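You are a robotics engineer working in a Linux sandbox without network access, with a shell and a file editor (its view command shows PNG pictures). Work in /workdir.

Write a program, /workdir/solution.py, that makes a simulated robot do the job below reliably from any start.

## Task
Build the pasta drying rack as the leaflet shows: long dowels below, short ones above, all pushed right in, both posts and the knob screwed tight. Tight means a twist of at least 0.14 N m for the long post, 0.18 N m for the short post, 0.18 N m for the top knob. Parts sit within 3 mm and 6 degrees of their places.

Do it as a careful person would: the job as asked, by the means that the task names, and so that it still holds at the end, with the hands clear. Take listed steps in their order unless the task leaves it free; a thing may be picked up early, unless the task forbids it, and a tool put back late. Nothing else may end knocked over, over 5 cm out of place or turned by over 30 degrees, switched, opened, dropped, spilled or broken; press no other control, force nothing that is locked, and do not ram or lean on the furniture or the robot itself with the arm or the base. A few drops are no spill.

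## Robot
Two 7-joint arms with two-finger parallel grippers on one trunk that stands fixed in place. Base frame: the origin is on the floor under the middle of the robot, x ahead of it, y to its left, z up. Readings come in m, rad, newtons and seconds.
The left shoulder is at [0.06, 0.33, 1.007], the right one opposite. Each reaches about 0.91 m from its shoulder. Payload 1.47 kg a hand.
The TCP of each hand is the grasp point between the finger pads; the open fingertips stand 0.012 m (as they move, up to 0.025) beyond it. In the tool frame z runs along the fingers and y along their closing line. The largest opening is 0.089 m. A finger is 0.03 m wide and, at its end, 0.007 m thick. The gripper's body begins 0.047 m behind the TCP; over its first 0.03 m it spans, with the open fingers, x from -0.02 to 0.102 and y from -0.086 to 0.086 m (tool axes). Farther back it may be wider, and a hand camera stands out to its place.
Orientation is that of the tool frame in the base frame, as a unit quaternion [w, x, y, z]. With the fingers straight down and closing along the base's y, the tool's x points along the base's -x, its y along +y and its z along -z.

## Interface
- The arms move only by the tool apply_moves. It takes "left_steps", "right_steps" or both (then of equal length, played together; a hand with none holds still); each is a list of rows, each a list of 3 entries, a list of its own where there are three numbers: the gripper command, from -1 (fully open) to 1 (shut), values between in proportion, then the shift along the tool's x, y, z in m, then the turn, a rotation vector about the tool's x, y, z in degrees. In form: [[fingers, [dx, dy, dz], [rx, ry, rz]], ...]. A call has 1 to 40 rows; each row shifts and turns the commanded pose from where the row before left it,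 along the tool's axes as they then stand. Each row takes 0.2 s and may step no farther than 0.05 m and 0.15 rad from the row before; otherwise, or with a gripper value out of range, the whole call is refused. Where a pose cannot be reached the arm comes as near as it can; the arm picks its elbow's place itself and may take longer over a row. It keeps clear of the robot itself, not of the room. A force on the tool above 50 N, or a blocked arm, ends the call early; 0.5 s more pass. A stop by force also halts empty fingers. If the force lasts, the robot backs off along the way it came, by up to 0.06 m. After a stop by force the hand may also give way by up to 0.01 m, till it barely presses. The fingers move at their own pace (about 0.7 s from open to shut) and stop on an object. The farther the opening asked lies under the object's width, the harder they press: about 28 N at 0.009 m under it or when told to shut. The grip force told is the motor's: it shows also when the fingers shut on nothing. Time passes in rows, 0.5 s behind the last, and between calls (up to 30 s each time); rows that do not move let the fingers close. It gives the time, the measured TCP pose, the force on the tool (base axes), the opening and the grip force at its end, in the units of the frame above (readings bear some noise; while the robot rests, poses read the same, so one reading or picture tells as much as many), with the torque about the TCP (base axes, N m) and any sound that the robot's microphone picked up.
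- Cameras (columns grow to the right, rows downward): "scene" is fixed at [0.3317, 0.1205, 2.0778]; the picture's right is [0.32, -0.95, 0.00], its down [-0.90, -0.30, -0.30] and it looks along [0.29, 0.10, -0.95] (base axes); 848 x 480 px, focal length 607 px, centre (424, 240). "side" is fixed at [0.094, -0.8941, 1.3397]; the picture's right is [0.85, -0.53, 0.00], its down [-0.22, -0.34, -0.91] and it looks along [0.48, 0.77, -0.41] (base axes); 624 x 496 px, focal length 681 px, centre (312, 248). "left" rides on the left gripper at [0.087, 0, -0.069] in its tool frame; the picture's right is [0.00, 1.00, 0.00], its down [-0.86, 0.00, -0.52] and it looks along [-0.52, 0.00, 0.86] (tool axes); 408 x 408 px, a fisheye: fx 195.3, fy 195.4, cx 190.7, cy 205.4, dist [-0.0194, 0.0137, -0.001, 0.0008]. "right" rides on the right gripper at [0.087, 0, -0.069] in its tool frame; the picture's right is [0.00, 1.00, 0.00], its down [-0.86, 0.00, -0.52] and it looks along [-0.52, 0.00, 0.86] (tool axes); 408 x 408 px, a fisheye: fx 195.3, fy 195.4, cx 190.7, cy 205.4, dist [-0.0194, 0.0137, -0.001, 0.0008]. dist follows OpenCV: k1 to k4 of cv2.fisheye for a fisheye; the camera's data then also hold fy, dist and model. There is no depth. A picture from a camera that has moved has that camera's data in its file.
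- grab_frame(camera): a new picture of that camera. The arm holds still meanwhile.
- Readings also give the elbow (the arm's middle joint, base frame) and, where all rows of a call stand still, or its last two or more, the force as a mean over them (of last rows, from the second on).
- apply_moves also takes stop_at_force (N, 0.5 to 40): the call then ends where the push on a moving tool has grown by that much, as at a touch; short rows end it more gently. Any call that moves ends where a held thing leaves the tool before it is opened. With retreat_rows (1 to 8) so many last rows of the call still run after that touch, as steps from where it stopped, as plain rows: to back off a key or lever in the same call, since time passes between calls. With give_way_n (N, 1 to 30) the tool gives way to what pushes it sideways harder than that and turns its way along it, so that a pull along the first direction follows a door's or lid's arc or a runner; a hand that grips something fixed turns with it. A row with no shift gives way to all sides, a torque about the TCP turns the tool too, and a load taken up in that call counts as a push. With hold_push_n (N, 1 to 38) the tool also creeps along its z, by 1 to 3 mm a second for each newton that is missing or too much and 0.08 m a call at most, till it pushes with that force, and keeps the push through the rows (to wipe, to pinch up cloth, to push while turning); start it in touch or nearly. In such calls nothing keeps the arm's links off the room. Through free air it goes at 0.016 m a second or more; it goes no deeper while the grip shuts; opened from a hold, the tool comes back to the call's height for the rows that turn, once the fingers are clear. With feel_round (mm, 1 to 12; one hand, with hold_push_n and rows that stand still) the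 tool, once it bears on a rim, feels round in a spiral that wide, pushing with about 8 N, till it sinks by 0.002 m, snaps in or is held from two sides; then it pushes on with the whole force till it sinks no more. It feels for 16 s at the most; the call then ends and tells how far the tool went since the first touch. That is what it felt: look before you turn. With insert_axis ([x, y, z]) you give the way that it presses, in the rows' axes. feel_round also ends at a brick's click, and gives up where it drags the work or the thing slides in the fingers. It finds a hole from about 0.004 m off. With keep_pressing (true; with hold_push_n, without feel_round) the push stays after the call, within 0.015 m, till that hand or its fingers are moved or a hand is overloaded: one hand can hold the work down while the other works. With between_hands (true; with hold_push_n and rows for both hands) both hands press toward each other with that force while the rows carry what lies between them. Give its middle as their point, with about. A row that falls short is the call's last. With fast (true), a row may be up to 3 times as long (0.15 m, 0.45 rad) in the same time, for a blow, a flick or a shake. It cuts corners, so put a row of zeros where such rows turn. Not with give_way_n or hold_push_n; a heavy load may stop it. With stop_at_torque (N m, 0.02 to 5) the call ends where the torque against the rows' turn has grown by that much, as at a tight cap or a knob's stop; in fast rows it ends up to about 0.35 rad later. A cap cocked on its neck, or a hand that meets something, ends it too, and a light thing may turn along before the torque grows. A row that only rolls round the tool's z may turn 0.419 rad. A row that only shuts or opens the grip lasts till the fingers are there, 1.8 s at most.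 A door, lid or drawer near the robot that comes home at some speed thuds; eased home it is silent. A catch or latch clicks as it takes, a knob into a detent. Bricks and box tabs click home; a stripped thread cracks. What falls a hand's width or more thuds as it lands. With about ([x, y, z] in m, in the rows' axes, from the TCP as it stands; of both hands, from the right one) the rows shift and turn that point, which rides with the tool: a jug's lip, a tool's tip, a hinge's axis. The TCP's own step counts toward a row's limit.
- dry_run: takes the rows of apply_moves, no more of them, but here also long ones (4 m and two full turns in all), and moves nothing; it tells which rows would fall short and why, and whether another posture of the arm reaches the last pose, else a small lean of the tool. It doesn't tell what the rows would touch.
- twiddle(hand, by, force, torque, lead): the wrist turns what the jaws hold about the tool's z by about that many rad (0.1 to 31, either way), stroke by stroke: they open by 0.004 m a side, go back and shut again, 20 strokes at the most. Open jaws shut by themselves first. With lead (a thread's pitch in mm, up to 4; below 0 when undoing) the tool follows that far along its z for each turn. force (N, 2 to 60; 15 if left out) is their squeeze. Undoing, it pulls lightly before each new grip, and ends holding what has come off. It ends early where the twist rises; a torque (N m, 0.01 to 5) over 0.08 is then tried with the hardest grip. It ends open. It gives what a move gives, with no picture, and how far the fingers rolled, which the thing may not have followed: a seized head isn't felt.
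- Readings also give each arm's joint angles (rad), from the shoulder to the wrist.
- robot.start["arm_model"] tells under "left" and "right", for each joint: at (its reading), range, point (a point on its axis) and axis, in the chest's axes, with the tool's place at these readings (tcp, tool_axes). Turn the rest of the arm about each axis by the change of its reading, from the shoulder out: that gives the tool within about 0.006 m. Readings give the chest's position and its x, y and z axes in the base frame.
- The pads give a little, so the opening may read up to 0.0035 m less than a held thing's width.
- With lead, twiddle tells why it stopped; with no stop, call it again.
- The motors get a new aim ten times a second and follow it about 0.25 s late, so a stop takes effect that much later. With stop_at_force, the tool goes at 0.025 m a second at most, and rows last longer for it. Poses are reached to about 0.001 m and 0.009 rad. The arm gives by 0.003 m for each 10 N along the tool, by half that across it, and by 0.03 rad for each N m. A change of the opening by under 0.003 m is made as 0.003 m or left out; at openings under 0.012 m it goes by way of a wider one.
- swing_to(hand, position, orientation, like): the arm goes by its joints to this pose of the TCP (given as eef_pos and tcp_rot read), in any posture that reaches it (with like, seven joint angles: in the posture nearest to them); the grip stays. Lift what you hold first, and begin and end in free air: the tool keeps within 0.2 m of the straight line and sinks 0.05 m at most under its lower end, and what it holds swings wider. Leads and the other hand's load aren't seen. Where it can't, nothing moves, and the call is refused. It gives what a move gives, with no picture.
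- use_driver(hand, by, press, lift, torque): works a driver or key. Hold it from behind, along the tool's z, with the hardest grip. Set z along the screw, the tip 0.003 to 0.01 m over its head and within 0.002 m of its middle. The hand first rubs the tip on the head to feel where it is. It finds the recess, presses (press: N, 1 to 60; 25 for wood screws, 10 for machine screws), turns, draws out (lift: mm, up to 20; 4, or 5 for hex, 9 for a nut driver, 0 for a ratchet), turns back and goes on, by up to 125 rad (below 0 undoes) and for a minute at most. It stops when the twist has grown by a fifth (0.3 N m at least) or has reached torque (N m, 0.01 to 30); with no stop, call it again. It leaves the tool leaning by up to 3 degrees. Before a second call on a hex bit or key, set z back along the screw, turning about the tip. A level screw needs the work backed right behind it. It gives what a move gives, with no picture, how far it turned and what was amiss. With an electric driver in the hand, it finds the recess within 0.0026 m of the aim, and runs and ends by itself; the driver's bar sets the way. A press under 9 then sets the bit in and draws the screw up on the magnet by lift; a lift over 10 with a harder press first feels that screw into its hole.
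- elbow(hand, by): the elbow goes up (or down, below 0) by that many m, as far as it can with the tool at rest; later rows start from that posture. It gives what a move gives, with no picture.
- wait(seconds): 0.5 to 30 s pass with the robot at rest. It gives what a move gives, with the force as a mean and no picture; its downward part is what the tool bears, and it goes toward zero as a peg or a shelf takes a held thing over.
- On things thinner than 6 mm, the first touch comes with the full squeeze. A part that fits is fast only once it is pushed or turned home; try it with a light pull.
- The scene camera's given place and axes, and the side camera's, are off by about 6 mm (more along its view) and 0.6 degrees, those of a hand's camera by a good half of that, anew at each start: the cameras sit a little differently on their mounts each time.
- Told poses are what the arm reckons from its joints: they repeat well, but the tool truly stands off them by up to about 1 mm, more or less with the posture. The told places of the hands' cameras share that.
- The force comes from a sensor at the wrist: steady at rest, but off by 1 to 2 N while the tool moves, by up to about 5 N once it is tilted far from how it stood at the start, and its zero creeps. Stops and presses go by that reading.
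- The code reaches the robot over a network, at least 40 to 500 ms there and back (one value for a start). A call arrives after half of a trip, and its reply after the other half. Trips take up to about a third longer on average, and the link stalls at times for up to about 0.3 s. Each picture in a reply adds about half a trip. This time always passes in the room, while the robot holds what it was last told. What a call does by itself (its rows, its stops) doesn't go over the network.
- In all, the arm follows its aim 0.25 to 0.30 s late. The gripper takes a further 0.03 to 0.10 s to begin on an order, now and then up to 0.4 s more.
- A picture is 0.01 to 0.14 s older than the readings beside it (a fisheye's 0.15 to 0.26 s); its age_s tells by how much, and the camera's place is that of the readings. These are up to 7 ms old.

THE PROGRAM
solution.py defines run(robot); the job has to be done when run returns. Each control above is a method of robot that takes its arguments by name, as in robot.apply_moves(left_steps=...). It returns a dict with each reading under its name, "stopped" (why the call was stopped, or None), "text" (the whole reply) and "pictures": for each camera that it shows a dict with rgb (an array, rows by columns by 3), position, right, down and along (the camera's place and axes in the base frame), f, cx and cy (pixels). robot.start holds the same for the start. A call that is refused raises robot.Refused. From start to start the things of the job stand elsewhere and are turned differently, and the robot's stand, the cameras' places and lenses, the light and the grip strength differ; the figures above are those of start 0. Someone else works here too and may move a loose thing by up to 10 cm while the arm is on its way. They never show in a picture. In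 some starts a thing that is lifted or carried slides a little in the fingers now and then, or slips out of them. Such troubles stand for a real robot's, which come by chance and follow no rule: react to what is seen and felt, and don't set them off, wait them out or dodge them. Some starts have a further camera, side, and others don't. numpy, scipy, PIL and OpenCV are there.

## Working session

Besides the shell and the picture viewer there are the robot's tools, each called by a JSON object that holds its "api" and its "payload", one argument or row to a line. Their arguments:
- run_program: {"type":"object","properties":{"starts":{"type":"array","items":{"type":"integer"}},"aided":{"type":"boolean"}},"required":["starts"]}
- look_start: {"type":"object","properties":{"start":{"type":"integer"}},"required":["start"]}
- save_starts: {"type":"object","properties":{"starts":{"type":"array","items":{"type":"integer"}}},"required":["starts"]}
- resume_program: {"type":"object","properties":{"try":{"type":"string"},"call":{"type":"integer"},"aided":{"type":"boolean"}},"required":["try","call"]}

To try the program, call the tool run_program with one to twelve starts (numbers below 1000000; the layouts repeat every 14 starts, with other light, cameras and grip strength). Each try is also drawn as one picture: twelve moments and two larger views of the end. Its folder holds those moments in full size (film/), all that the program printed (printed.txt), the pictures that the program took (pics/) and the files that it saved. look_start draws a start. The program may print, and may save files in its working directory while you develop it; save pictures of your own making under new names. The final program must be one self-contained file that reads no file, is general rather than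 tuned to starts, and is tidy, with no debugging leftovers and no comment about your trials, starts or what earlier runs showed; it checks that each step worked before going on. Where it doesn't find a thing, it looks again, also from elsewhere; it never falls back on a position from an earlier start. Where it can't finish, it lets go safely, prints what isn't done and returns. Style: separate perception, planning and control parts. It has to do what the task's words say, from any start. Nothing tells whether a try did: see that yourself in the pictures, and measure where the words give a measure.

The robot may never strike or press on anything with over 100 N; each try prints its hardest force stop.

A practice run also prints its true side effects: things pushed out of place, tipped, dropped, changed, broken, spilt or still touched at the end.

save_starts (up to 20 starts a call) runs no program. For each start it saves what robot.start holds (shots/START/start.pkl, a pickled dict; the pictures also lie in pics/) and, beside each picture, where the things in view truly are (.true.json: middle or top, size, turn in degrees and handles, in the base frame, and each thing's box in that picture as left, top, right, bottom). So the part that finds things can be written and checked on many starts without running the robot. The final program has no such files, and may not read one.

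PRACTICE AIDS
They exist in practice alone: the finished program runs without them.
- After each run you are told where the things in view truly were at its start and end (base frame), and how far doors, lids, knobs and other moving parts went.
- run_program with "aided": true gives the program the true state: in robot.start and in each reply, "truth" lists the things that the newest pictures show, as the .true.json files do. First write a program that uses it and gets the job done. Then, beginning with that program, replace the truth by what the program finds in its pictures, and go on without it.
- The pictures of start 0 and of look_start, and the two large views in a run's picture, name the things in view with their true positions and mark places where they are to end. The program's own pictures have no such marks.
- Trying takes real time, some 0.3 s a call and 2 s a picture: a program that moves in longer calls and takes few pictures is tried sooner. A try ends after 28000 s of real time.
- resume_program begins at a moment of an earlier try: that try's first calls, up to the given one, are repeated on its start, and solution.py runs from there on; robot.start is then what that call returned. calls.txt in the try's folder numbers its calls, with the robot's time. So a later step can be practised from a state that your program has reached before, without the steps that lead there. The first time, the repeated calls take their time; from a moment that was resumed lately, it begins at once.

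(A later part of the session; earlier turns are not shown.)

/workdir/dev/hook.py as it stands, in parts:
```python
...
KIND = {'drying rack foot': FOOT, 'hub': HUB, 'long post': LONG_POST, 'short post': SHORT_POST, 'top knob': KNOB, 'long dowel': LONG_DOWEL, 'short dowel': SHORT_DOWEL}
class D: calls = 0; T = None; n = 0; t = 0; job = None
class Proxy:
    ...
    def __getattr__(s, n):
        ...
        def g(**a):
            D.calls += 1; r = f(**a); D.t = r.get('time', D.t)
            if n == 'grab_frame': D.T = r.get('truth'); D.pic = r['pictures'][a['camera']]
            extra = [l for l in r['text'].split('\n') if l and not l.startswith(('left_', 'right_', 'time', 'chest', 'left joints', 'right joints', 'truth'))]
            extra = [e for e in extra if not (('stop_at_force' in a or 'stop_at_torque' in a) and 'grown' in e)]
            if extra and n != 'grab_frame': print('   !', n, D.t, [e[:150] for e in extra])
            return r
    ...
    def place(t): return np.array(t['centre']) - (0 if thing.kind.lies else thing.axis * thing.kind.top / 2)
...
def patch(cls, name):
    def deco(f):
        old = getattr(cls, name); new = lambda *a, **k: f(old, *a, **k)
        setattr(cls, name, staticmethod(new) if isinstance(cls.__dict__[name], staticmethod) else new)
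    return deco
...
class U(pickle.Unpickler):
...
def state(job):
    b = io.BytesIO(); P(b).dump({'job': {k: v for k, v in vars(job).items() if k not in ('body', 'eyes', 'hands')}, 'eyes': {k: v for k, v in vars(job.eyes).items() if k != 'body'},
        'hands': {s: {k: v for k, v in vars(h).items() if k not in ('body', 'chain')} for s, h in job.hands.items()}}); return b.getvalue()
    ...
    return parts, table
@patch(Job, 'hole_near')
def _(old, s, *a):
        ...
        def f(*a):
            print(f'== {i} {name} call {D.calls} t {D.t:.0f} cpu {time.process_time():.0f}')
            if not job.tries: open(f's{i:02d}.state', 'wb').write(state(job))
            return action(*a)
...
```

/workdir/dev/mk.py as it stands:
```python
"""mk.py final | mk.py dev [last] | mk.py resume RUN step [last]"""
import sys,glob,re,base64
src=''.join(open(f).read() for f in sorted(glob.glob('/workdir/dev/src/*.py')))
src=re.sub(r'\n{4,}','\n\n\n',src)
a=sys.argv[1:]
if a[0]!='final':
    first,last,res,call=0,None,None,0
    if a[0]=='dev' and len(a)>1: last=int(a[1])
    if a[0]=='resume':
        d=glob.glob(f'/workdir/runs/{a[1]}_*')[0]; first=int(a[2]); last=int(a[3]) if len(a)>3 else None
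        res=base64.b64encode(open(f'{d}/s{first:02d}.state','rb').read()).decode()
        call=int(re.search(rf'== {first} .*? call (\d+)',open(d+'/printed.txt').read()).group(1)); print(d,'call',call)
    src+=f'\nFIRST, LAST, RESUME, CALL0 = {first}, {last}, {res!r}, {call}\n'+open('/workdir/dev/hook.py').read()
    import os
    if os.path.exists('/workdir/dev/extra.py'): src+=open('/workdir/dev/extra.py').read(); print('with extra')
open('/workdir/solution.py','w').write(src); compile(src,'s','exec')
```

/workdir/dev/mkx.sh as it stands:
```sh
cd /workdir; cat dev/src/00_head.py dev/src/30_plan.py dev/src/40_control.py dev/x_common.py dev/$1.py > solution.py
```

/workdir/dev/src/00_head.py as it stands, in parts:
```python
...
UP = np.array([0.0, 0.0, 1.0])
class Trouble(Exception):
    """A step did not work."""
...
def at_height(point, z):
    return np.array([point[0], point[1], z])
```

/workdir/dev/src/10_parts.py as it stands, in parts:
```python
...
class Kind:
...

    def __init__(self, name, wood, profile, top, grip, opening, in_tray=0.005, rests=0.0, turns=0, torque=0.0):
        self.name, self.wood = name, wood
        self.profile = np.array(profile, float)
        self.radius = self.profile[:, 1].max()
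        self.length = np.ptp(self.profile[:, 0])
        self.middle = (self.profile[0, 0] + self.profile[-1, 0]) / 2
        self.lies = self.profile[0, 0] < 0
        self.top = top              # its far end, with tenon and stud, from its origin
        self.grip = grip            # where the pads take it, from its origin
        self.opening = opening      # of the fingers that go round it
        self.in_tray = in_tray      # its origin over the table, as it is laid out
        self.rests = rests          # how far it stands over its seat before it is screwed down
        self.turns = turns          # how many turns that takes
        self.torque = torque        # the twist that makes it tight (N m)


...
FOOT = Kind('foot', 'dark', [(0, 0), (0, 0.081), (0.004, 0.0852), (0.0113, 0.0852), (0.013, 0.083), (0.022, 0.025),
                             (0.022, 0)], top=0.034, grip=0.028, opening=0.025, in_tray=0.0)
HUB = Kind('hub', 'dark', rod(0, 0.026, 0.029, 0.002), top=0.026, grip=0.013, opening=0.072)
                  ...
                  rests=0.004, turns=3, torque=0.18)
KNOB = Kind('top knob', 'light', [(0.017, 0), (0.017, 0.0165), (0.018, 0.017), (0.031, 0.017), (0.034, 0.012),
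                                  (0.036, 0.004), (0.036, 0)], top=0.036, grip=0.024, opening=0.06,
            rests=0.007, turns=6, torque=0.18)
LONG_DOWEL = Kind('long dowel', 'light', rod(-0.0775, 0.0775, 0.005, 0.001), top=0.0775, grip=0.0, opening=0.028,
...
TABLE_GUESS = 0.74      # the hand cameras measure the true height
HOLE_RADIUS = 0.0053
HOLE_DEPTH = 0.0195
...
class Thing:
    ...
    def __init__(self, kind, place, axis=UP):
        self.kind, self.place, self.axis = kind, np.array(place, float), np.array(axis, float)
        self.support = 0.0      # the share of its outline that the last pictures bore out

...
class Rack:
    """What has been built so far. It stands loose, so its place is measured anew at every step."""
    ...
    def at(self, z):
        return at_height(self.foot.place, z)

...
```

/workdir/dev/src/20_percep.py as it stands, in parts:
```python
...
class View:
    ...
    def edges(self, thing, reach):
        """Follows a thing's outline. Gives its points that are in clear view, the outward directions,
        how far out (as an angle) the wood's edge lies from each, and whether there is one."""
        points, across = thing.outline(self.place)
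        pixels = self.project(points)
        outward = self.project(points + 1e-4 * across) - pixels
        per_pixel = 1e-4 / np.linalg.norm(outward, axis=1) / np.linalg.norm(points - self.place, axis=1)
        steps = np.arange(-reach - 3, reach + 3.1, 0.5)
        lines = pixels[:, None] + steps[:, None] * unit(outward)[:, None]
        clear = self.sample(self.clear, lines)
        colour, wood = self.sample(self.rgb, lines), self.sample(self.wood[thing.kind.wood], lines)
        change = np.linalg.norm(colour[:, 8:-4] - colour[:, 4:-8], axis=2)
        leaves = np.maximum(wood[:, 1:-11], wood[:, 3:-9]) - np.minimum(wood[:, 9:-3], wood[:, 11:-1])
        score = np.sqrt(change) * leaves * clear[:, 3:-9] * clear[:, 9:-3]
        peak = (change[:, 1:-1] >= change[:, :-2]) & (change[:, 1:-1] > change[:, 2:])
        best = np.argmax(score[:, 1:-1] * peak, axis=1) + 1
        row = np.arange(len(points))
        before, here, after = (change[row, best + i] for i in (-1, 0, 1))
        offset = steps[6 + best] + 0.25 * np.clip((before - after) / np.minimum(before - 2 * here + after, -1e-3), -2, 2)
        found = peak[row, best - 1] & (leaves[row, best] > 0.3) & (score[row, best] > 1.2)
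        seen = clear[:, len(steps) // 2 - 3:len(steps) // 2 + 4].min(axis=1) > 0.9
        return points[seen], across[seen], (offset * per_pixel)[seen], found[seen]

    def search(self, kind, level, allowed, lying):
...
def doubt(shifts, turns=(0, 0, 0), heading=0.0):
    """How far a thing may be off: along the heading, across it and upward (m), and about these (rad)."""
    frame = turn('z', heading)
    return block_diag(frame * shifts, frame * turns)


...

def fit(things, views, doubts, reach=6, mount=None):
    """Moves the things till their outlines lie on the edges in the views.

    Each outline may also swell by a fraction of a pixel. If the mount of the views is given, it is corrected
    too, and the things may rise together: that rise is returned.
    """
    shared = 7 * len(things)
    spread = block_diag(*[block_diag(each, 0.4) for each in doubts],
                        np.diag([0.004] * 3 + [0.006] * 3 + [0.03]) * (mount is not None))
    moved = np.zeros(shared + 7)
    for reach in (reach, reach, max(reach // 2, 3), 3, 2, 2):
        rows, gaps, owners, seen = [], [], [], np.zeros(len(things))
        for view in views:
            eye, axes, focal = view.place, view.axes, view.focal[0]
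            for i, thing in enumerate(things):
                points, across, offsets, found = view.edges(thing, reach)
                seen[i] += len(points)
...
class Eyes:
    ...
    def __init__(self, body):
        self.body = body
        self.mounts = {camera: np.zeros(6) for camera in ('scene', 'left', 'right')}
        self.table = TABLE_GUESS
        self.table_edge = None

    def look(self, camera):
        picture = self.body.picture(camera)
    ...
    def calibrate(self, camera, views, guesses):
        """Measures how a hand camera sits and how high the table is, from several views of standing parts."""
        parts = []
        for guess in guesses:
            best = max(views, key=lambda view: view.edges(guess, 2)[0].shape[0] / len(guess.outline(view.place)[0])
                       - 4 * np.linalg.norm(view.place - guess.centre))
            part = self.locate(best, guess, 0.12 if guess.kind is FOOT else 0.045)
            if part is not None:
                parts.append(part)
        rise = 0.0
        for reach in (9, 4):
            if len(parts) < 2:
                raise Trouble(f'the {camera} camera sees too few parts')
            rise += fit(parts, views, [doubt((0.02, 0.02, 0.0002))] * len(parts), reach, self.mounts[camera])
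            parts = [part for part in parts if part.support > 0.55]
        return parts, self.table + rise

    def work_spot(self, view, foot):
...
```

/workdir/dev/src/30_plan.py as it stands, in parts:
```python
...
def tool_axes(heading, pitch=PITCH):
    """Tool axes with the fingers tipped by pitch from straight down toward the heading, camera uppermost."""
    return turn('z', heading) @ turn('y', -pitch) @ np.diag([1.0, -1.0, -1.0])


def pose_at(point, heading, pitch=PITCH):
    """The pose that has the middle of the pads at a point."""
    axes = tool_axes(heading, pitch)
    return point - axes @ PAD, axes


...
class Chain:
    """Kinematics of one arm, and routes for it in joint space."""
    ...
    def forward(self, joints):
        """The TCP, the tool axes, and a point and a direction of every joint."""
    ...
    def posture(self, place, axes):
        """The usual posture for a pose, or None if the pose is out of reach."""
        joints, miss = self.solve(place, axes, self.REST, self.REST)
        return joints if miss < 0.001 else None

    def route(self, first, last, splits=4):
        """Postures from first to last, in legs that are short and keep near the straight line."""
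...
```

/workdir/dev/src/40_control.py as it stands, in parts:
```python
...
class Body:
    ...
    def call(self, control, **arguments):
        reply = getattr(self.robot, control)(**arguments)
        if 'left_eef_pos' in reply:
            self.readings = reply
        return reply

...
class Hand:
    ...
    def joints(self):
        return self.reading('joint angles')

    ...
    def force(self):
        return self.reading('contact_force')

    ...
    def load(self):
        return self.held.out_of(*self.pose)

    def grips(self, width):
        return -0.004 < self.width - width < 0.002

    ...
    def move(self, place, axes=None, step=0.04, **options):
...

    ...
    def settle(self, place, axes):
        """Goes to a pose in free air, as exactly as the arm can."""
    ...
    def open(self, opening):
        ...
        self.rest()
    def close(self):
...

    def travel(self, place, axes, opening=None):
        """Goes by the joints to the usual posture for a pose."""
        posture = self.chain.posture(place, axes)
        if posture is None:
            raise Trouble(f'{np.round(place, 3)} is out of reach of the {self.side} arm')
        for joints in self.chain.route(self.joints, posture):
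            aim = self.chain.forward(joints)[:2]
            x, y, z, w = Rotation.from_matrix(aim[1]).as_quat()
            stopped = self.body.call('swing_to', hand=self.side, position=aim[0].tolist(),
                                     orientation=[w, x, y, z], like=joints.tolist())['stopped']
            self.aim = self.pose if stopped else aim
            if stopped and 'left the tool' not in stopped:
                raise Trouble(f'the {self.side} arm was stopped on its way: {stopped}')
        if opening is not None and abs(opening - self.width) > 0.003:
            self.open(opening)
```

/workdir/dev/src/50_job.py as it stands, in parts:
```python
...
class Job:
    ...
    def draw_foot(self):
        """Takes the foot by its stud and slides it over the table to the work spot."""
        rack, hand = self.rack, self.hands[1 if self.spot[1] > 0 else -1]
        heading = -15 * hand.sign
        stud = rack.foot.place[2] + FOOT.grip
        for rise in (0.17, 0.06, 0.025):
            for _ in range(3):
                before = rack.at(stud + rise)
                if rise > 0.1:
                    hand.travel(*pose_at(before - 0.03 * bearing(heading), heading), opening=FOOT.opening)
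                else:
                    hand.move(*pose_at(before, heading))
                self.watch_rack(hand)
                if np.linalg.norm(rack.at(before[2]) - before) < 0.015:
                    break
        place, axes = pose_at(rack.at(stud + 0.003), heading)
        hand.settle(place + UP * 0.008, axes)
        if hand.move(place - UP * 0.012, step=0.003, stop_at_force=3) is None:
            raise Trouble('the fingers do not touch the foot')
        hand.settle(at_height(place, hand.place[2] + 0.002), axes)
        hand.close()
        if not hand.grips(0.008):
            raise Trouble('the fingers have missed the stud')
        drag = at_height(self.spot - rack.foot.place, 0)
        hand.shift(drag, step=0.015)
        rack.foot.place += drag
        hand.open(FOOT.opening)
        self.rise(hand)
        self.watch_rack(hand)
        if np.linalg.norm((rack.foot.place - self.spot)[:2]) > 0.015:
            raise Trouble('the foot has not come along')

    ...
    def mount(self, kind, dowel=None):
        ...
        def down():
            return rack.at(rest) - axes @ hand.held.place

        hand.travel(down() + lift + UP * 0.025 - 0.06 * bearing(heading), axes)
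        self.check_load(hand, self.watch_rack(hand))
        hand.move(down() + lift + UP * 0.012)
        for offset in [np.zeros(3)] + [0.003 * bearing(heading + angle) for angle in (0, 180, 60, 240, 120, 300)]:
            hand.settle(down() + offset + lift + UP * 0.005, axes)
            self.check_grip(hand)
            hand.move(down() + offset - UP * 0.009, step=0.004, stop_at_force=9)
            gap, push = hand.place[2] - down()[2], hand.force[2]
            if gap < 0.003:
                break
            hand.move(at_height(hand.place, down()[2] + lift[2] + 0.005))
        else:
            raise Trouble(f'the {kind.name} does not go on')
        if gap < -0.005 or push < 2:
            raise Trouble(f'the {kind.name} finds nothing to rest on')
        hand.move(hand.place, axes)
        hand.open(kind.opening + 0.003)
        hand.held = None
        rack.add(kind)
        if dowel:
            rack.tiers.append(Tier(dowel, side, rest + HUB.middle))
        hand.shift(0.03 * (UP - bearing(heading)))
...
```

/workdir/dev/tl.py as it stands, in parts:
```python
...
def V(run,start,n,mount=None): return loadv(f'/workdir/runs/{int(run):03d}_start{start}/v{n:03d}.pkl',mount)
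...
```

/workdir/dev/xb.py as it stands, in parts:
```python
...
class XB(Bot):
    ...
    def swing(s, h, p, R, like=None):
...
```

View /workdir/view/m.png

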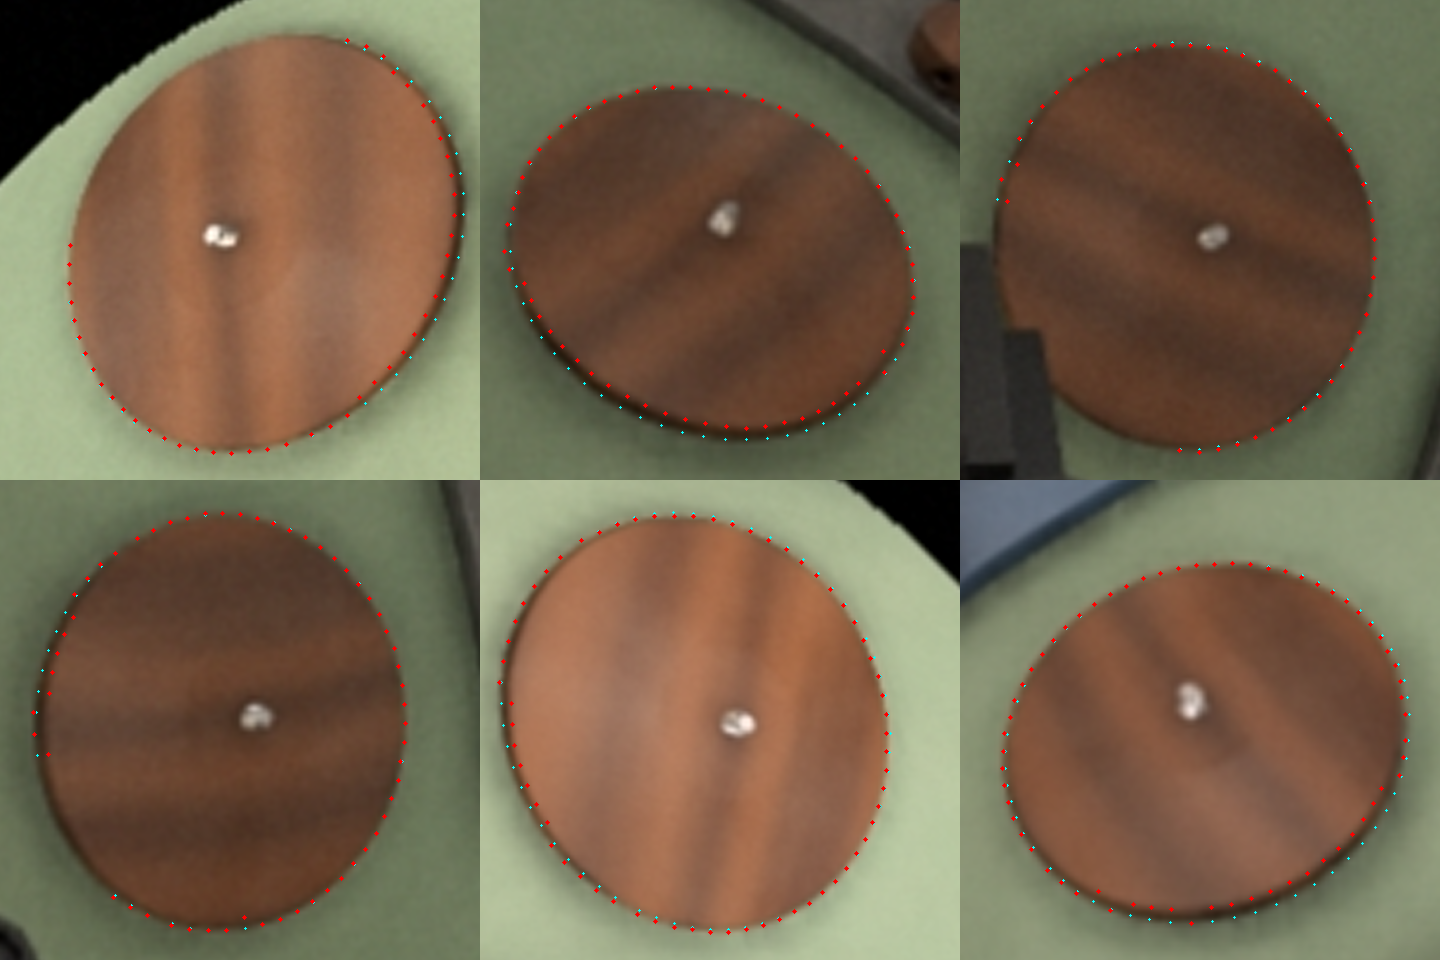

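```bash
cd /workdir && python - <<'E'
p='dev/src/10_parts.py'; s=open(p).read()
s=s.replace("def __init__(self, name, wood, profile, top, grip, opening, in_tray=0.005, rests=0.0, turns=0, torque=0.0):","def __init__(self, name, wood, profile, top, grip, opening,\n                 shaded=-1.0, in_tray=0.005, rests=0.0, turns=0, torque=0.0):")
s=s.replace("        self.in_tray = in_tray ","        self.shaded = shaded        # below this height its outline is lost in its own shadow\n        self.in_tray = in_tray ")
s=s.replace("opening=0.025, in_tray=0.0)","opening=0.025, shaded=0.01, in_tray=0.0)")
s=s.replace("[(0.017, 0), (0.017, 0.0165), (0.018, 0.017), (0.031, 0.017), (0.034, 0.012),","[(0.016, 0), (0.016, 0.014), (0.019, 0.0167), (0.0305, 0.0167), (0.034, 0.012),")
s=s.replace("            rests=0.007, turns=6","            shaded=0.02, rests=0.007, turns=6")
open(p,'w').write(s)
p='dev/src/20_percep.py'; s=open(p).read()
s=s.replace("""> 0.9
        return points[seen]""","""> 0.9
        seen &= (points - thing.place) @ thing.axis > thing.kind.shaded
        return points[seen]""")
open(p,'w').write(s)
E
python dev/t10.py | tail -9; python dev/t11.py | sed 's/np.float64//g'
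```

```text
mad 0.23970535722753214
dowel half -0.73(0.04); dowel r -0.62(0.02); dowel z 1.31(0.20); foot 0.0113 r -0.11(0.07); foot 0.0113 z 0.17(0.25); foot 0.013 r 0.04(1.65); foot 0.013 z 0.06(1.31); hub high -0.63(0.23); hub low -0.13(0.24); hub r 0.17(0.04); post high -0.56(0.23); post low -0.69(0.22); post r -0.15(0.03); top knob 0.0228 r -0.26(0.17); top knob 0.0228 z 0.00(2.00); top knob 0.0267 r -0.22(0.14); top knob 0.0267 z 0.00(2.00); top knob 0.0305 r -0.17(0.08); top knob 0.0305 z 0.07(0.26); top knob 0.034 r 0.14(1.63); top knob 0.034 z -0.03(1.15)
per view sd [0.27 0.26 0.24] [0.02 0.02 0.01]
1 right [ 3.24 -1.54  1.49] [ 0.01 -0.21 -0.17]
1 left [ 0.96  0.76 -3.88] [-0.3  -0.05 -0.18]
10 right [ 4.08 -1.95 -4.92] [ 0.3  -0.04 -0.02]
10 left [-1.66 -0.97  0.03] [-0.14  0.19  0.07]
12 right [ 2.52 -2.06 -7.7 ] [-0.5   0.04 -0.27]
12 left [ 3.74 -1.45 -4.22] [-0.3  -0.02 -0.5 ]
1 right dmount [-0.    0.4  -1.06] [-0.03  0.05  0.04] table 1.9 [('foot', (1.0), [-1.0, -1.4]), ('hub', (0.91), [-0.3, -0.6]), ('shor', (0.9), [-1.0, -0.8]), ('top ', (0.95), [-0.7, -0.6])]
1 left dmount [ 1.   -0.6   0.22] [-0.06 -0.08  0.1 ] table -1.8 [('foot', (0.99), [-0.7, -1.2]), ('hub', (0.86), [0.1, 0.5]), ('long', (0.91), [0.8, -0.9])]
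10 right dmount [-0.48 -0.94 -0.57] [-0.09  0.1   0.03] table -0.7 [('foot', (1.0), [0.4, 0.4]), ('hub', (0.9), [0.2, 0.2]), ('shor', (0.85), [0.7, -0.5]), ('top ', (0.99), [1.1, -0.3])]
10 left dmount [-0.6  -1.13  0.89] [-0.13  0.1  -0.18] table -2.8 [('foot', (1.0), [0.7, -0.8]), ('hub', (0.89), [-0.1, 0.7]), ('long', (0.88), [1.0, 0.9])]
12 right dmount [-0.44 -0.01 -0.36] [-0.03 -0.01  0.09] table -0.2 [('foot', (1.0), [-0.5, 1.4]), ('hub', (0.89), [-0.6, 0.4]), ('shor', (0.92), [-0.7, 0.3]), ('top ', (1.0), [-0.7, 0.5])]
12 left dmount [ 0.24  0.26 -0.11] [0.03 0.02 0.  ] table -0.5 [('foot', (1.0), [-0.3, -0.0]), ('hub', (0.84), [-0.1, 0.2]), ('long', (0.92), [-0.4, -0.4])]
```

```bash
cd /workdir && python - <<'E'
p='dev/src/20_percep.py'; s=open(p).read()
s=s.replace("def fit(things, views, doubts, reach=6, mount=None):","def fit(things, views, doubts, reach=6, mount=None, rise=0.0):")
s=s.replace("""    Each outline may also swell by a fraction of a pixel. If the mount of the views is given, it is corrected
    too, and the things may rise together: that rise is returned.""","""    Each outline may also swell by a fraction of a pixel. If the mount of the views is given, it is corrected
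    too. All things may be off in height together by about rise; how far they have risen is returned.""")
s=s.replace("np.diag([0.004] * 3 + [0.006] * 3 + [0.03]) * (mount is not None))","np.diag([0.004] * 3 + [0.006] * 3) * (mount is not None), rise)")
s=s.replace("""            rise += fit(parts, views, [doubt((0.02, 0.02, 0.0002))] * len(parts), reach, self.mounts[camera])
            parts = [part for part in parts if part.support > 0.55]
        return parts, self.table + rise
""","""            rise += fit(parts, views, [doubt((0.02, 0.02, 0.0002))] * len(parts), reach, self.mounts[camera], 0.03)
            parts = [part for part in parts if part.support > 0.55]
        self.sweeps[camera] = (views, parts)
        return parts, self.table + rise

    def set_table(self, height):
        \"\"\"Takes a height of the table that was felt, and measures the hand cameras' mounts again with it.\"\"\"
        self.table = height
        for camera, (views, parts) in self.sweeps.items():
            for part in parts:
                part.place[2] = height + part.kind.in_tray
            fit(parts, views, [doubt((0.02, 0.02, 0.0003))] * len(parts), 4, self.mounts[camera])
        self.sweeps = {}
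""")
s=s.replace("        self.table_edge = None\n","        self.table_edge = None\n        self.sweeps = {}\n")
open(p,'w').write(s)
p='dev/src/50_job.py'; s=open(p).read()
s=s.replace("""        place, axes = pose_at(rack.at(stud + 0.003), heading)
        hand.settle(place + UP * 0.008, axes)
        if hand.move(place - UP * 0.012, step=0.003, stop_at_force=3) is None:
            raise Trouble('the fingers do not touch the foot')
        hand.settle(at_height(place, hand.place[2] + 0.002), axes)
        hand.close()
        if not hand.grips(0.008):
            raise Trouble('the fingers have missed the stud')
""","""        place, axes = pose_at(rack.at(stud), heading)
        hand.settle(place + UP * 0.016, axes)
        if hand.move(place - UP * 0.004, step=0.003, stop_at_force=3) is None:
            raise Trouble('the fingers do not touch the foot')
        rise = hand.place[2] - TOUCH_HEIGHT - self.eyes.table
        hand.settle(at_height(place, hand.place[2] + 0.002), axes)
        hand.close()
        if not hand.grips(0.008):
            raise Trouble('the fingers have missed the stud')
        if abs(rise) < 0.005:
            self.eyes.set_table(self.eyes.table + rise)
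            for part in self.loose + [rack.foot]:
                part.place[2] += rise
            rack = self.rack = Rack(rack.foot)
""")
s=s.replace("for rise in (0.17, 0.06, 0.025):\n            for _ in range(3):\n                before = rack.at(stud + rise)\n                if rise > 0.1:","for over in (0.17, 0.04):\n            for _ in range(3):\n                before = rack.at(stud + over)\n                if over > 0.1:")
open(p,'w').write(s)
p='dev/src/10_parts.py'; s=open(p).read()
s=s.replace("HOLE_RADIUS =","TOUCH_HEIGHT = 0.0502   # of the TCP over the table, when the pitched fingers touch the foot beside its stud\nHOLE_RADIUS =")
open(p,'w').write(s)
p='dev/hook.py'; s=open(p).read()
s=s.replace("if k != 'body'},","if k not in ('body', 'sweeps')},")
s=s.replace("@patch(Job, 'hole_near')","""@patch(Eyes, 'set_table')
def _(old, s, z):
    old(s, z); print('    table %.4f' % z, {c: (np.round(m[:3] * 1000, 1).tolist(), np.round(np.degrees(m[3:]), 2).tolist()) for c, m in s.mounts.items()})
@patch(Job, 'hole_near')""")
s=s.replace("and 'grown' in e)]","and ('as was asked' in e or 'torque' in e))]")
open(p,'w').write(s)
E
python dev/mk.py dev 12
```

```text
(no output)
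```

{"api": "run_program", "payload": {
  "starts": [1,10],
  "aided": true
}}

```text
start 1: the program ran to its end; ended at 224 s after 167 calls; force stops 0; side effects: pr long post is still touched; picture: runs/025_start1/film.png
truly, at the start (base frame, m): drying rack foot middle [0.702, 0.139, 0.757], turned -87.0 degrees; hub middle [0.617, 0.328, 0.758], turned -86.0 degrees; long dowel middle [0.672, 0.397, 0.761], turned -86.0 degrees; long dowel middle [0.669, 0.437, 0.761], turned -86.0 degrees; long dowel middle [0.667, 0.477, 0.761], turned -86.0 degrees; long dowel middle [0.664, 0.517, 0.761], turned -86.0 degrees; hub middle [0.61, -0.055, 0.758], turned -90.0 degrees; short dowel middle [0.67, -0.12, 0.761], turned -90.0 degrees; short dowel middle [0.67, -0.16, 0.761], turned -90.0 degrees; short dowel middle [0.67, -0.2, 0.761], turned -90.0 degrees; short dowel middle [0.67, -0.24, 0.761], turned -90.0 degrees; long post middle [0.801, 0.346, 0.816], turned -86.0 degrees; short post middle [0.795, -0.06, 0.795], turned -90.0 degrees; top knob middle [0.705, -0.06, 0.763], turned -90.0 degrees
truly, at the end (base frame, m): drying rack foot middle [0.603, 0.137, 0.757], turned -88.0 degrees; hub middle [0.617, 0.328, 0.758], turned -86.0 degrees; long dowel middle [0.672, 0.397, 0.761], turned -86.0 degrees; long dowel middle [0.669, 0.437, 0.761], turned -86.0 degrees; long dowel middle [0.667, 0.477, 0.761], turned -86.0 degrees; long dowel middle [0.664, 0.517, 0.761], turned -86.0 degrees; hub middle [0.61, -0.055, 0.758], turned -90.0 degrees; short dowel middle [0.67, -0.12, 0.761], turned -90.0 degrees; short dowel middle [0.67, -0.16, 0.761], turned -90.0 degrees; short dowel middle [0.67, -0.2, 0.761], turned -90.0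 degrees; short dowel middle [0.67, -0.24, 0.761], turned -90.0 degrees; long post middle [0.359, 0.48, 1.061], turned -88.0 degrees; short post middle [0.795, -0.06, 0.795], turned -90.0 degrees; top knob middle [0.705, -0.06, 0.763], turned -90.0 degrees
truly, parts that move: white pizza box left front ear turns from 90 (shut) to 0 (open) degrees: -0 at the start, -0 to -0 on the way, -0 at the end; white pizza box left side turns from 90 (shut) to 0 (open) degrees: 0 at the start, 0 to 0 on the way, 0 at the end
] table 0.7416
   calib #7 foot sup 1.00 err [-1.  -1.2  1.7]
   calib #7 hub sup 0.89 err [-0.3 -0.8  1.6]
   calib #7 short post sup 0.88 err [-0.8 -0.8  1.6]
   calib #7 top knob sup 0.96 err [-0.6 -0.6  1.7]
   mount left [ 2.1  0.3 -3.9] [-0.36, -0.16, -0.13] table 0.7381
   calib #13 foot sup 0.99 err [-0.6 -1.1 -2. ]
   calib #13 hub sup 0.85 err [ 0.   0.5 -2.1]
   calib #13 long post sup 0.91 err [ 0.5 -0.9 -1.4]
== 1 draw the foot near call 77 t 107 cpu 5
   track #14 foot sup 1.00 err [-1.  -0.9 -0.1]
   track #15 foot sup 1.00 err [-1.1 -1.6 -0.2]
    guarded l stop short by [ 0.2  0.4 11.9] F [-0.4  0.1 -0.7]
    table 0.7401 {'scene': ([9.1, -15.2, 4.5], [0.0, 0.0, 0.0]), 'left': ([1.8, 1.2, -4.1], [-0.29, -0.11, -0.14]), 'right': ([3.0, -1.8, 0.3], [-0.07, -0.12, -0.1])}
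   track #16 foot sup 1.00 err [-0.3  0.2  0.1]
== 2 set the long post on call 96 t 131 cpu 5
   track #17 long post sup 1.00 err [-0.4 -1.   0.6]
   track #18 long post sup 1.00 err [-0.6 -1.1  0.6]
   track #19 foot sup 0.90 err [-0.4  0.2  0.1]
    load moved [-0.4 -0.2 -0.4]    #19 long post sup 0.94 err [-0.6  0.3 -0. ]
    guarded l stop short by [0.4 0.6 8.5] F [-0.7  0.2 -0.7]
Could not set the long post on: the long post finds nothing to rest on.
== 2 set the long post on call 126 t 170 cpu 5
   track #20 foot sup 0.90 err [-0.8 -0.2  0.1]
    load moved [-0.4 -0.1 -0.1]    #20 long post sup 1.00 err [-1.1 -0.5 -0.1]
    guarded l stop short by [-0.2 -0.   8.3] F [-0.2 -0.1 -1. ]
Could not set the long post on: the long post finds nothing to rest on.
== 2 set the long post on call 139 t 188 cpu 6
   track #21 foot sup 0.92 err [-0.6  0.3  0.1]
    load moved [-0.1 -0.3 -0.4]    #21 long post sup 1.00 err [-1.1 -0.1 -0.4]
    guarded l stop short by [-0.4 -0.3  7.8] F [-1.   0.3 -0.7]
Could not set the long post on: the long post finds nothing to rest on.
== 2 set the long post on call 153 t 206 cpu 6
   track #22 foot sup 0.92 err [-1.4  0.1  0.1]
    load moved [ 0.3 -0.3  0.2]    #22 long post sup 0.94 err [-1.6 -0.6 -0.2]
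    guarded l stop short by [-0.6  0.3  8.2] F [-1.3 -0.3  0. ]
Could not set the long post on: the long post finds nothing to rest on.
Giving up. Not done: set the long post on; screw the long post tight; slide a hub onto the long post; turn a hole of that hub to the side; set long dowel 1 in; push long dowel 1 right in; turn the hub on; set long dowel 2 in; push long dowel 2 right in; turn the hub on
calls 167 t 224.2
spot [600.  137.4 739.9]

start 10: the program ran to its end; ended at 198 s after 137 calls; force stops 0; side effects: pr long post is still touched; picture: runs/025_start10/film.png
truly, at the start (base frame, m): drying rack foot middle [0.698, -0.01, 0.757], turned -99.0 degrees; hub middle [0.61, 0.205, 0.758], turned -90.0 degrees; long dowel middle [0.67, 0.27, 0.761], turned -90.0 degrees; long dowel middle [0.67, 0.31, 0.761], turned -90.0 degrees; long dowel middle [0.67, 0.35, 0.761], turned -90.0 degrees; long dowel middle [0.67, 0.39, 0.761], turned -90.0 degrees; hub middle [0.651, -0.197, 0.758], turned -98.0 degrees; short dowel middle [0.702, -0.269, 0.761], turned -98.0 degrees; short dowel middle [0.696, -0.309, 0.761], turned -98.0 degrees; short dowel middle [0.691, -0.348, 0.761], turned -98.0 degrees; short dowel middle [0.686, -0.388, 0.761], turned -98.0 degrees; long post middle [0.795, 0.21, 0.816], turned -90.0 degrees; short post middle [0.834, -0.226, 0.795], turned -98.0 degrees; top knob middle [0.744, -0.214, 0.763], turned -98.0 degrees; blue rack tray middle [0.695, 0.295, 0.749], turned -90.0 degrees
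truly, at the end (base frame, m): drying rack foot middle [0.602, 0.001, 0.757], turned -95.0 degrees; hub middle [0.61, 0.205, 0.758], turned -90.0 degrees; long dowel middle [0.67, 0.27, 0.761], turned -90.0 degrees; long dowel middle [0.67, 0.31, 0.761], turned -90.0 degrees; long dowel middle [0.67, 0.35, 0.761], turned -90.0 degrees; long dowel middle [0.67, 0.39, 0.761], turned -90.0 degrees; hub middle [0.651, -0.197, 0.758], turned -98.0 degrees; short dowel middle [0.702, -0.269, 0.761], turned -98.0 degrees; short dowel middle [0.696, -0.309, 0.761], turned -98.0 degrees; short dowel middle [0.691, -0.348, 0.761], turned -98.0 degrees; short dowel middle [0.686, -0.388, 0.761], turned -98.0 degrees; long post middle [0.359, 0.48, 1.06], turned -80.0 degrees; short post middle [0.834, -0.226, 0.795], turned -98.0 degrees; top knob middle [0.744, -0.214, 0.763], turned -98.0 degrees; juice glass middle [0.6, 0.8, 0.945], turned -90.0 degrees
truly, parts that move: white pizza box left side turns from 90 (shut) to 0 (open) degrees: 0 at the start, 0 to 0 on the way, 0 at the end; white pizza box left front ear turns from 90 (shut) to 0 (open) degrees: -0 at the start, -0 to -0 on the way, -0 at the end
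== 0 find the parts call 0 t 0 cpu 0
   mount right [ 3.7 -2.5 -5.3] [0.26, 0.05, 0.04] table 0.7393
   calib #7 foot sup 1.00 err [ 0.5  0.2 -0.8]
   calib #7 hub sup 0.90 err [ 0.2  0.2 -0.7]
   calib #7 short post sup 0.88 err [ 0.4 -0.3 -0.8]
   calib #7 top knob sup 0.99 err [ 1.  -0.3 -0.7]
   mount left [-2.1 -1.9  1. ] [-0.23, 0.27, -0.09] table 0.7372
   calib #13 foot sup 1.00 err [ 0.8 -0.8 -2.7]
   calib #13 hub sup 0.89 err [ 0.2  0.6 -3. ]
   calib #13 long post sup 0.91 err [ 1.   0.8 -2.3]
== 1 draw the foot near call 75 t 110 cpu 5
   track #14 foot sup 0.98 err [ 0.3 -0.  -1.7]
   track #15 foot sup 1.00 err [ 0.3  0.1 -1.5]
    guarded r stop short by [ 0.2 -0.  13.9] F [-1.3  0.1  2.1]
    table 0.7404 {'scene': ([-2.4, 2.9, -1.4], [0.0, 0.0, 0.0]), 'left': ([-2.4, -0.5, 0.6], [-0.12, 0.33, -0.06]), 'right': ([3.7, -2.1, -5.4], [0.3, 0.05, 0.04])}
   track #16 foot sup 1.00 err [0.5 0.1 0.4]
== 2 set the long post on call 93 t 134 cpu 5
   track #17 long post sup 1.00 err [-0.6  0.6  0.9]
   track #18 long post sup 1.00 err [-1.1  0.5  0.9]
   track #19 foot sup 0.88 err [-0.1  0.7  0.3]
    load moved [-0.1 -0.4 -1.1]    #19 long post sup 0.73 err [-0.5  1.7 -0.7]
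    guarded l stop short by [0.2 0.9 7.6] F [-0.6  0.   0.4]
Could not set the long post on: the long post finds nothing to rest on.
== 2 set the long post on call 122 t 180 cpu 5
Could not set the long post on: it found no way there; nothing moved.
== 2 set the long post on call 127 t 186 cpu 5
Could not set the long post on: it found no way there; nothing moved.
== 2 set the long post on call 132 t 192 cpu 5
Could not set the long post on: it found no way there; nothing moved.
Giving up. Not done: set the long post on; screw the long post tight; slide a hub onto the long post; turn a hole of that hub to the side; set long dowel 1 in; push long dowel 1 right in; turn the hub on; set long dowel 2 in; push long dowel 2 right in; turn the hub on
calls 137 t 197.8
spot [600.   -0.8 738.2]
```

```bash
cd /workdir && tail -22 runs/025_start10/calls.txt; python - <<'E'
exec(open('/workdir/dev/tl.py').read())
d=pickle.load(open('shots/10/start.pkl','rb')); C=Chain(d,'left')
q0=C.posture(np.array([.36,.48,1.08]),tool_axes(0,20)); v=V(25,10,19); q1=np.array(v.state['left_joint angles']); print(q0,q1, v.state['right_joint angles'])
q1=C.posture(*C.forward(q1)[:2])
for q in [q0]+C.route(q0,q1): print(q,C.forward(q)[0])
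E
```

```text
113 167.6 s apply_moves
114 168.5 s apply_moves
115 169.4 s apply_moves
116 170.5 s apply_moves
117 172.6 s apply_moves
118 173.5 s apply_moves
119 174.8 s apply_moves
120 176.8 s swing_to
121 178.5 s swing_to
122 180.2 s apply_moves
123 181.9 s swing_to
124 183.0 s apply_moves
125 185.4 s swing_to
126 186.3 s apply_moves
127 188.8 s swing_to
128 189.8 s apply_moves
129 191.5 s swing_to
130 192.4 s apply_moves
131 194.1 s swing_to
132 195.2 s apply_moves
133 196.8 s swing_to
134 197.8 s apply_moves
[-0.27 -0.77 -0.22  2.45 -0.    1.13 -0.45] [-0.1   0.28  0.52  2.42 -0.39 -0.29  0.06] [-0.262, -0.77, -0.222, 2.447, -0.009, 1.134, -0.443]
[-0.27 -0.77 -0.22  2.45 -0.    1.13 -0.45] [0.36 0.48 1.08]
[-0.02 -0.58  0.27  2.7  -0.23  0.53  0.11] [0.46 0.26 0.98]
[-0.08  0.28  0.48  2.42 -0.44 -0.3   0.11] [0.55 0.04 0.89]
```

```bash
cd /workdir && python - <<'E'
p='dev/src/40_control.py'; s=open(p).read()
a=s.index("        for joints in self.chain.route("); b=s.index("        if opening is not None and abs(")
s=s[:a]+'''        for joints in self.chain.route(self.joints, posture):
            stopped = self.swing(joints)
            if stopped and 'left the tool' not in stopped:
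                raise Trouble(f'the {self.side} arm was stopped on its way: {stopped}')
'''+s[b:]
s=s.replace('''    def travel(self''','''    def swing(self, joints, splits=2):
        """One leg of a route. If the robot refuses it, it goes in halves, and at last in a straight line."""
        aim = self.chain.forward(joints)[:2]
        x, y, z, w = Rotation.from_matrix(aim[1]).as_quat()
        try:
            stopped = self.body.call('swing_to', hand=self.side, position=aim[0].tolist(),
                                     orientation=[w, x, y, z], like=joints.tolist())['stopped']
        except self.body.robot.Refused:
            if splits == 0:
                return self.move(*aim)
            return self.swing((self.joints + joints) / 2, splits - 1) or self.swing(joints, splits - 1)
        self.aim = self.pose if stopped else aim
        return stopped

    def travel(self''')
open(p,'w').write(s)
p='dev/src/50_job.py'; s=open(p).read()
s=s.replace("""            hand.move(down() + offset - UP * 0.009, step=0.004, stop_at_force=9)
            gap, push = hand.place[2] - down()[2], hand.force[2]
""","""            touched = hand.move(down() + offset - UP * 0.01, step=0.004, stop_at_force=9) or hand.force[2] > 3
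            gap = hand.place[2] - down()[2]
""").replace("if gap < -0.005 or push < 2:","if gap < -0.005 or not touched:")
open(p,'w').write(s)
p='dev/hook.py'; s=open(p).read()
s=s.replace("class D: calls","""import builtins
LOG = open('log.txt', 'w')
def print(*a, **k):
    builtins.print(*a, **k, file=LOG, flush=True)
    if str(a[0]).startswith(('Could', 'Giving', 'The rack', 'calls')): builtins.print(' '.join(map(str, a))[:160])
class D: calls""")
s=s.replace("            D.calls += 1; r = f(**a); D.t","""            try: r = f(**a)
            except s.Refused as e: print('   ! refused', n, str(e)[:100]); raise
            D.calls += 1; D.t""")
open(p,'w').write(s)
p='dev/mk.py'; s=open(p).read(); s=s.replace("printed.txt","log.txt"); open(p,'w').write(s)
E
cat > dev/lg.sh <<'E'
# lg.sh RUN START [from step]
awk -v f=${3:-0} '/^== /{on=($2>=f)} on' /workdir/runs/$1_start$2/log.txt | sed 's/  */ /g; s/\[ /[/g; s/ \]/]/g; s/track //; s/ sup / /; s/ err / /; s/ cpu [0-9]*//; s/long /L/; s/short /S/; s/guarded //; s/short by//' | awk '/^==/{printf "\n%s |", $0; next} {printf "%s;", $0}' | cut -c1-${4:-900}; echo
E
python dev/mk.py dev 12
```

```text
(no output)
```

{"api": "run_program", "payload": {
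  "starts": [1,10],
  "aided": true
}}

```text
start 1: the program ran to its end; ended at 212 s after 163 calls; force stops 0; side effects: pr long post is still touched; picture: runs/026_start1/film.png
truly, at the start (base frame, m): drying rack foot middle [0.702, 0.139, 0.757], turned -87.0 degrees; hub middle [0.617, 0.328, 0.758], turned -86.0 degrees; long dowel middle [0.672, 0.397, 0.761], turned -86.0 degrees; long dowel middle [0.669, 0.437, 0.761], turned -86.0 degrees; long dowel middle [0.667, 0.477, 0.761], turned -86.0 degrees; long dowel middle [0.664, 0.517, 0.761], turned -86.0 degrees; hub middle [0.61, -0.055, 0.758], turned -90.0 degrees; short dowel middle [0.67, -0.12, 0.761], turned -90.0 degrees; short dowel middle [0.67, -0.16, 0.761], turned -90.0 degrees; short dowel middle [0.67, -0.2, 0.761], turned -90.0 degrees; short dowel middle [0.67, -0.24, 0.761], turned -90.0 degrees; long post middle [0.801, 0.346, 0.816], turned -86.0 degrees; short post middle [0.795, -0.06, 0.795], turned -90.0 degrees; top knob middle [0.705, -0.06, 0.763], turned -90.0 degrees
truly, at the end (base frame, m): drying rack foot middle [0.603, 0.137, 0.757], turned -87.0 degrees; hub middle [0.617, 0.328, 0.758], turned -86.0 degrees; long dowel middle [0.672, 0.397, 0.761], turned -86.0 degrees; long dowel middle [0.669, 0.437, 0.761], turned -86.0 degrees; long dowel middle [0.667, 0.477, 0.761], turned -86.0 degrees; long dowel middle [0.664, 0.517, 0.761], turned -86.0 degrees; hub middle [0.61, -0.055, 0.758], turned -90.0 degrees; short dowel middle [0.67, -0.12, 0.761], turned -90.0 degrees; short dowel middle [0.67, -0.16, 0.761], turned -90.0 degrees; short dowel middle [0.67, -0.2, 0.761], turned -90.0 degrees; short dowel middle [0.67, -0.24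, 0.761], turned -90.0 degrees; long post middle [0.346, 0.479, 1.045], turned -82.0 degrees; short post middle [0.795, -0.06, 0.795], turned -90.0 degrees; top knob middle [0.705, -0.06, 0.763], turned -90.0 degrees
truly, parts that move: white pizza box left front ear turns from 90 (shut) to 0 (open) degrees: -0 at the start, -0 to -0 on the way, -0 at the end; white pizza box left side turns from 90 (shut) to 0 (open) degrees: 0 at the start, 0 to 0 on the way, 0 at the end
Could not set the long post on: the left arm does not get to [0.6 0.1 0.9].
Could not set the long post on: the left arm does not get to [0.6 0.1 0.9].
Could not set the long post on: the left arm does not get to [0.6 0.1 0.9].
Could not set the long post on: the left arm does not get to [0.6 0.1 0.9].
Giving up. Not done: set the long post on; screw the long post tight; slide a hub onto the long post; turn a hole of that hub to the side; set long dowel 1 in; 
calls 163 t 212.0

start 10: the program ran to its end; ended at 493 s after 353 calls; force stops 0; side effects: none; picture: runs/026_start10/film.png
truly, at the start (base frame, m): drying rack foot middle [0.698, -0.01, 0.757], turned -99.0 degrees; hub middle [0.61, 0.205, 0.758], turned -90.0 degrees; long dowel middle [0.67, 0.27, 0.761], turned -90.0 degrees; long dowel middle [0.67, 0.31, 0.761], turned -90.0 degrees; long dowel middle [0.67, 0.35, 0.761], turned -90.0 degrees; long dowel middle [0.67, 0.39, 0.761], turned -90.0 degrees; hub middle [0.651, -0.197, 0.758], turned -98.0 degrees; short dowel middle [0.702, -0.269, 0.761], turned -98.0 degrees; short dowel middle [0.696, -0.309, 0.761], turned -98.0 degrees; short dowel middle [0.691, -0.348, 0.761], turned -98.0 degrees; short dowel middle [0.686, -0.388, 0.761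], turned -98.0 degrees; long post middle [0.795, 0.21, 0.816], turned -90.0 degrees; short post middle [0.834, -0.226, 0.795], turned -98.0 degrees; top knob middle [0.744, -0.214, 0.763], turned -98.0 degrees; blue rack tray middle [0.695, 0.295, 0.749], turned -90.0 degrees
truly, at the end (base frame, m): drying rack foot middle [0.608, -0.002, 0.757], turned -94.0 degrees; hub middle [0.61, 0.205, 0.758], turned -90.0 degrees; long dowel middle [0.67, 0.27, 0.761], turned -90.0 degrees; long dowel middle [0.67, 0.31, 0.761], turned -90.0 degrees; long dowel middle [0.67, 0.35, 0.761], turned -90.0 degrees; long dowel middle [0.67, 0.39, 0.761], turned -90.0 degrees; hub middle [0.651, -0.197, 0.758], turned -98.0 degrees; short dowel middle [0.702, -0.269, 0.761], turned -98.0 degrees; short dowel middle [0.696, -0.309, 0.761], turned -98.0 degrees; short dowel middle [0.691, -0.348, 0.761], turned -98.0 degrees; short dowel middle [0.686, -0.388, 0.761], turned -98.0 degrees; long post middle [0.608, -0.002, 0.837], turned 114.0 degrees; short post middle [0.834, -0.226, 0.795], turned -98.0 degrees; top knob middle [0.744, -0.214, 0.763], turned -98.0 degrees; juice glass middle [0.6, 0.8, 0.945], turned -90.0 degrees
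truly, parts that move: white pizza box left side turns from 90 (shut) to 0 (open) degrees: 0 at the start, 0 to 0 on the way, 0 at the end; white pizza box left front ear turns from 90 (shut) to 0 (open) degrees: -0 at the start, -0 to -0 on the way, -0 at the end
Could not screw the long post tight: the right arm does not get to [ 0.6 -0.   0.9].
Could not screw the long post tight: the right arm does not get to [ 0.6 -0.   0.9].
Could not screw the long post tight: the right arm does not get to [ 0.6 -0.   0.9].
Could not screw the long post tight: the long post does not get tight.
Giving up. Not done: screw the long post tight; slide a hub onto the long post; turn a hole of that hub to the side; set long dowel 1 in; push long dowel 1 righ
calls 353 t 493.0
```

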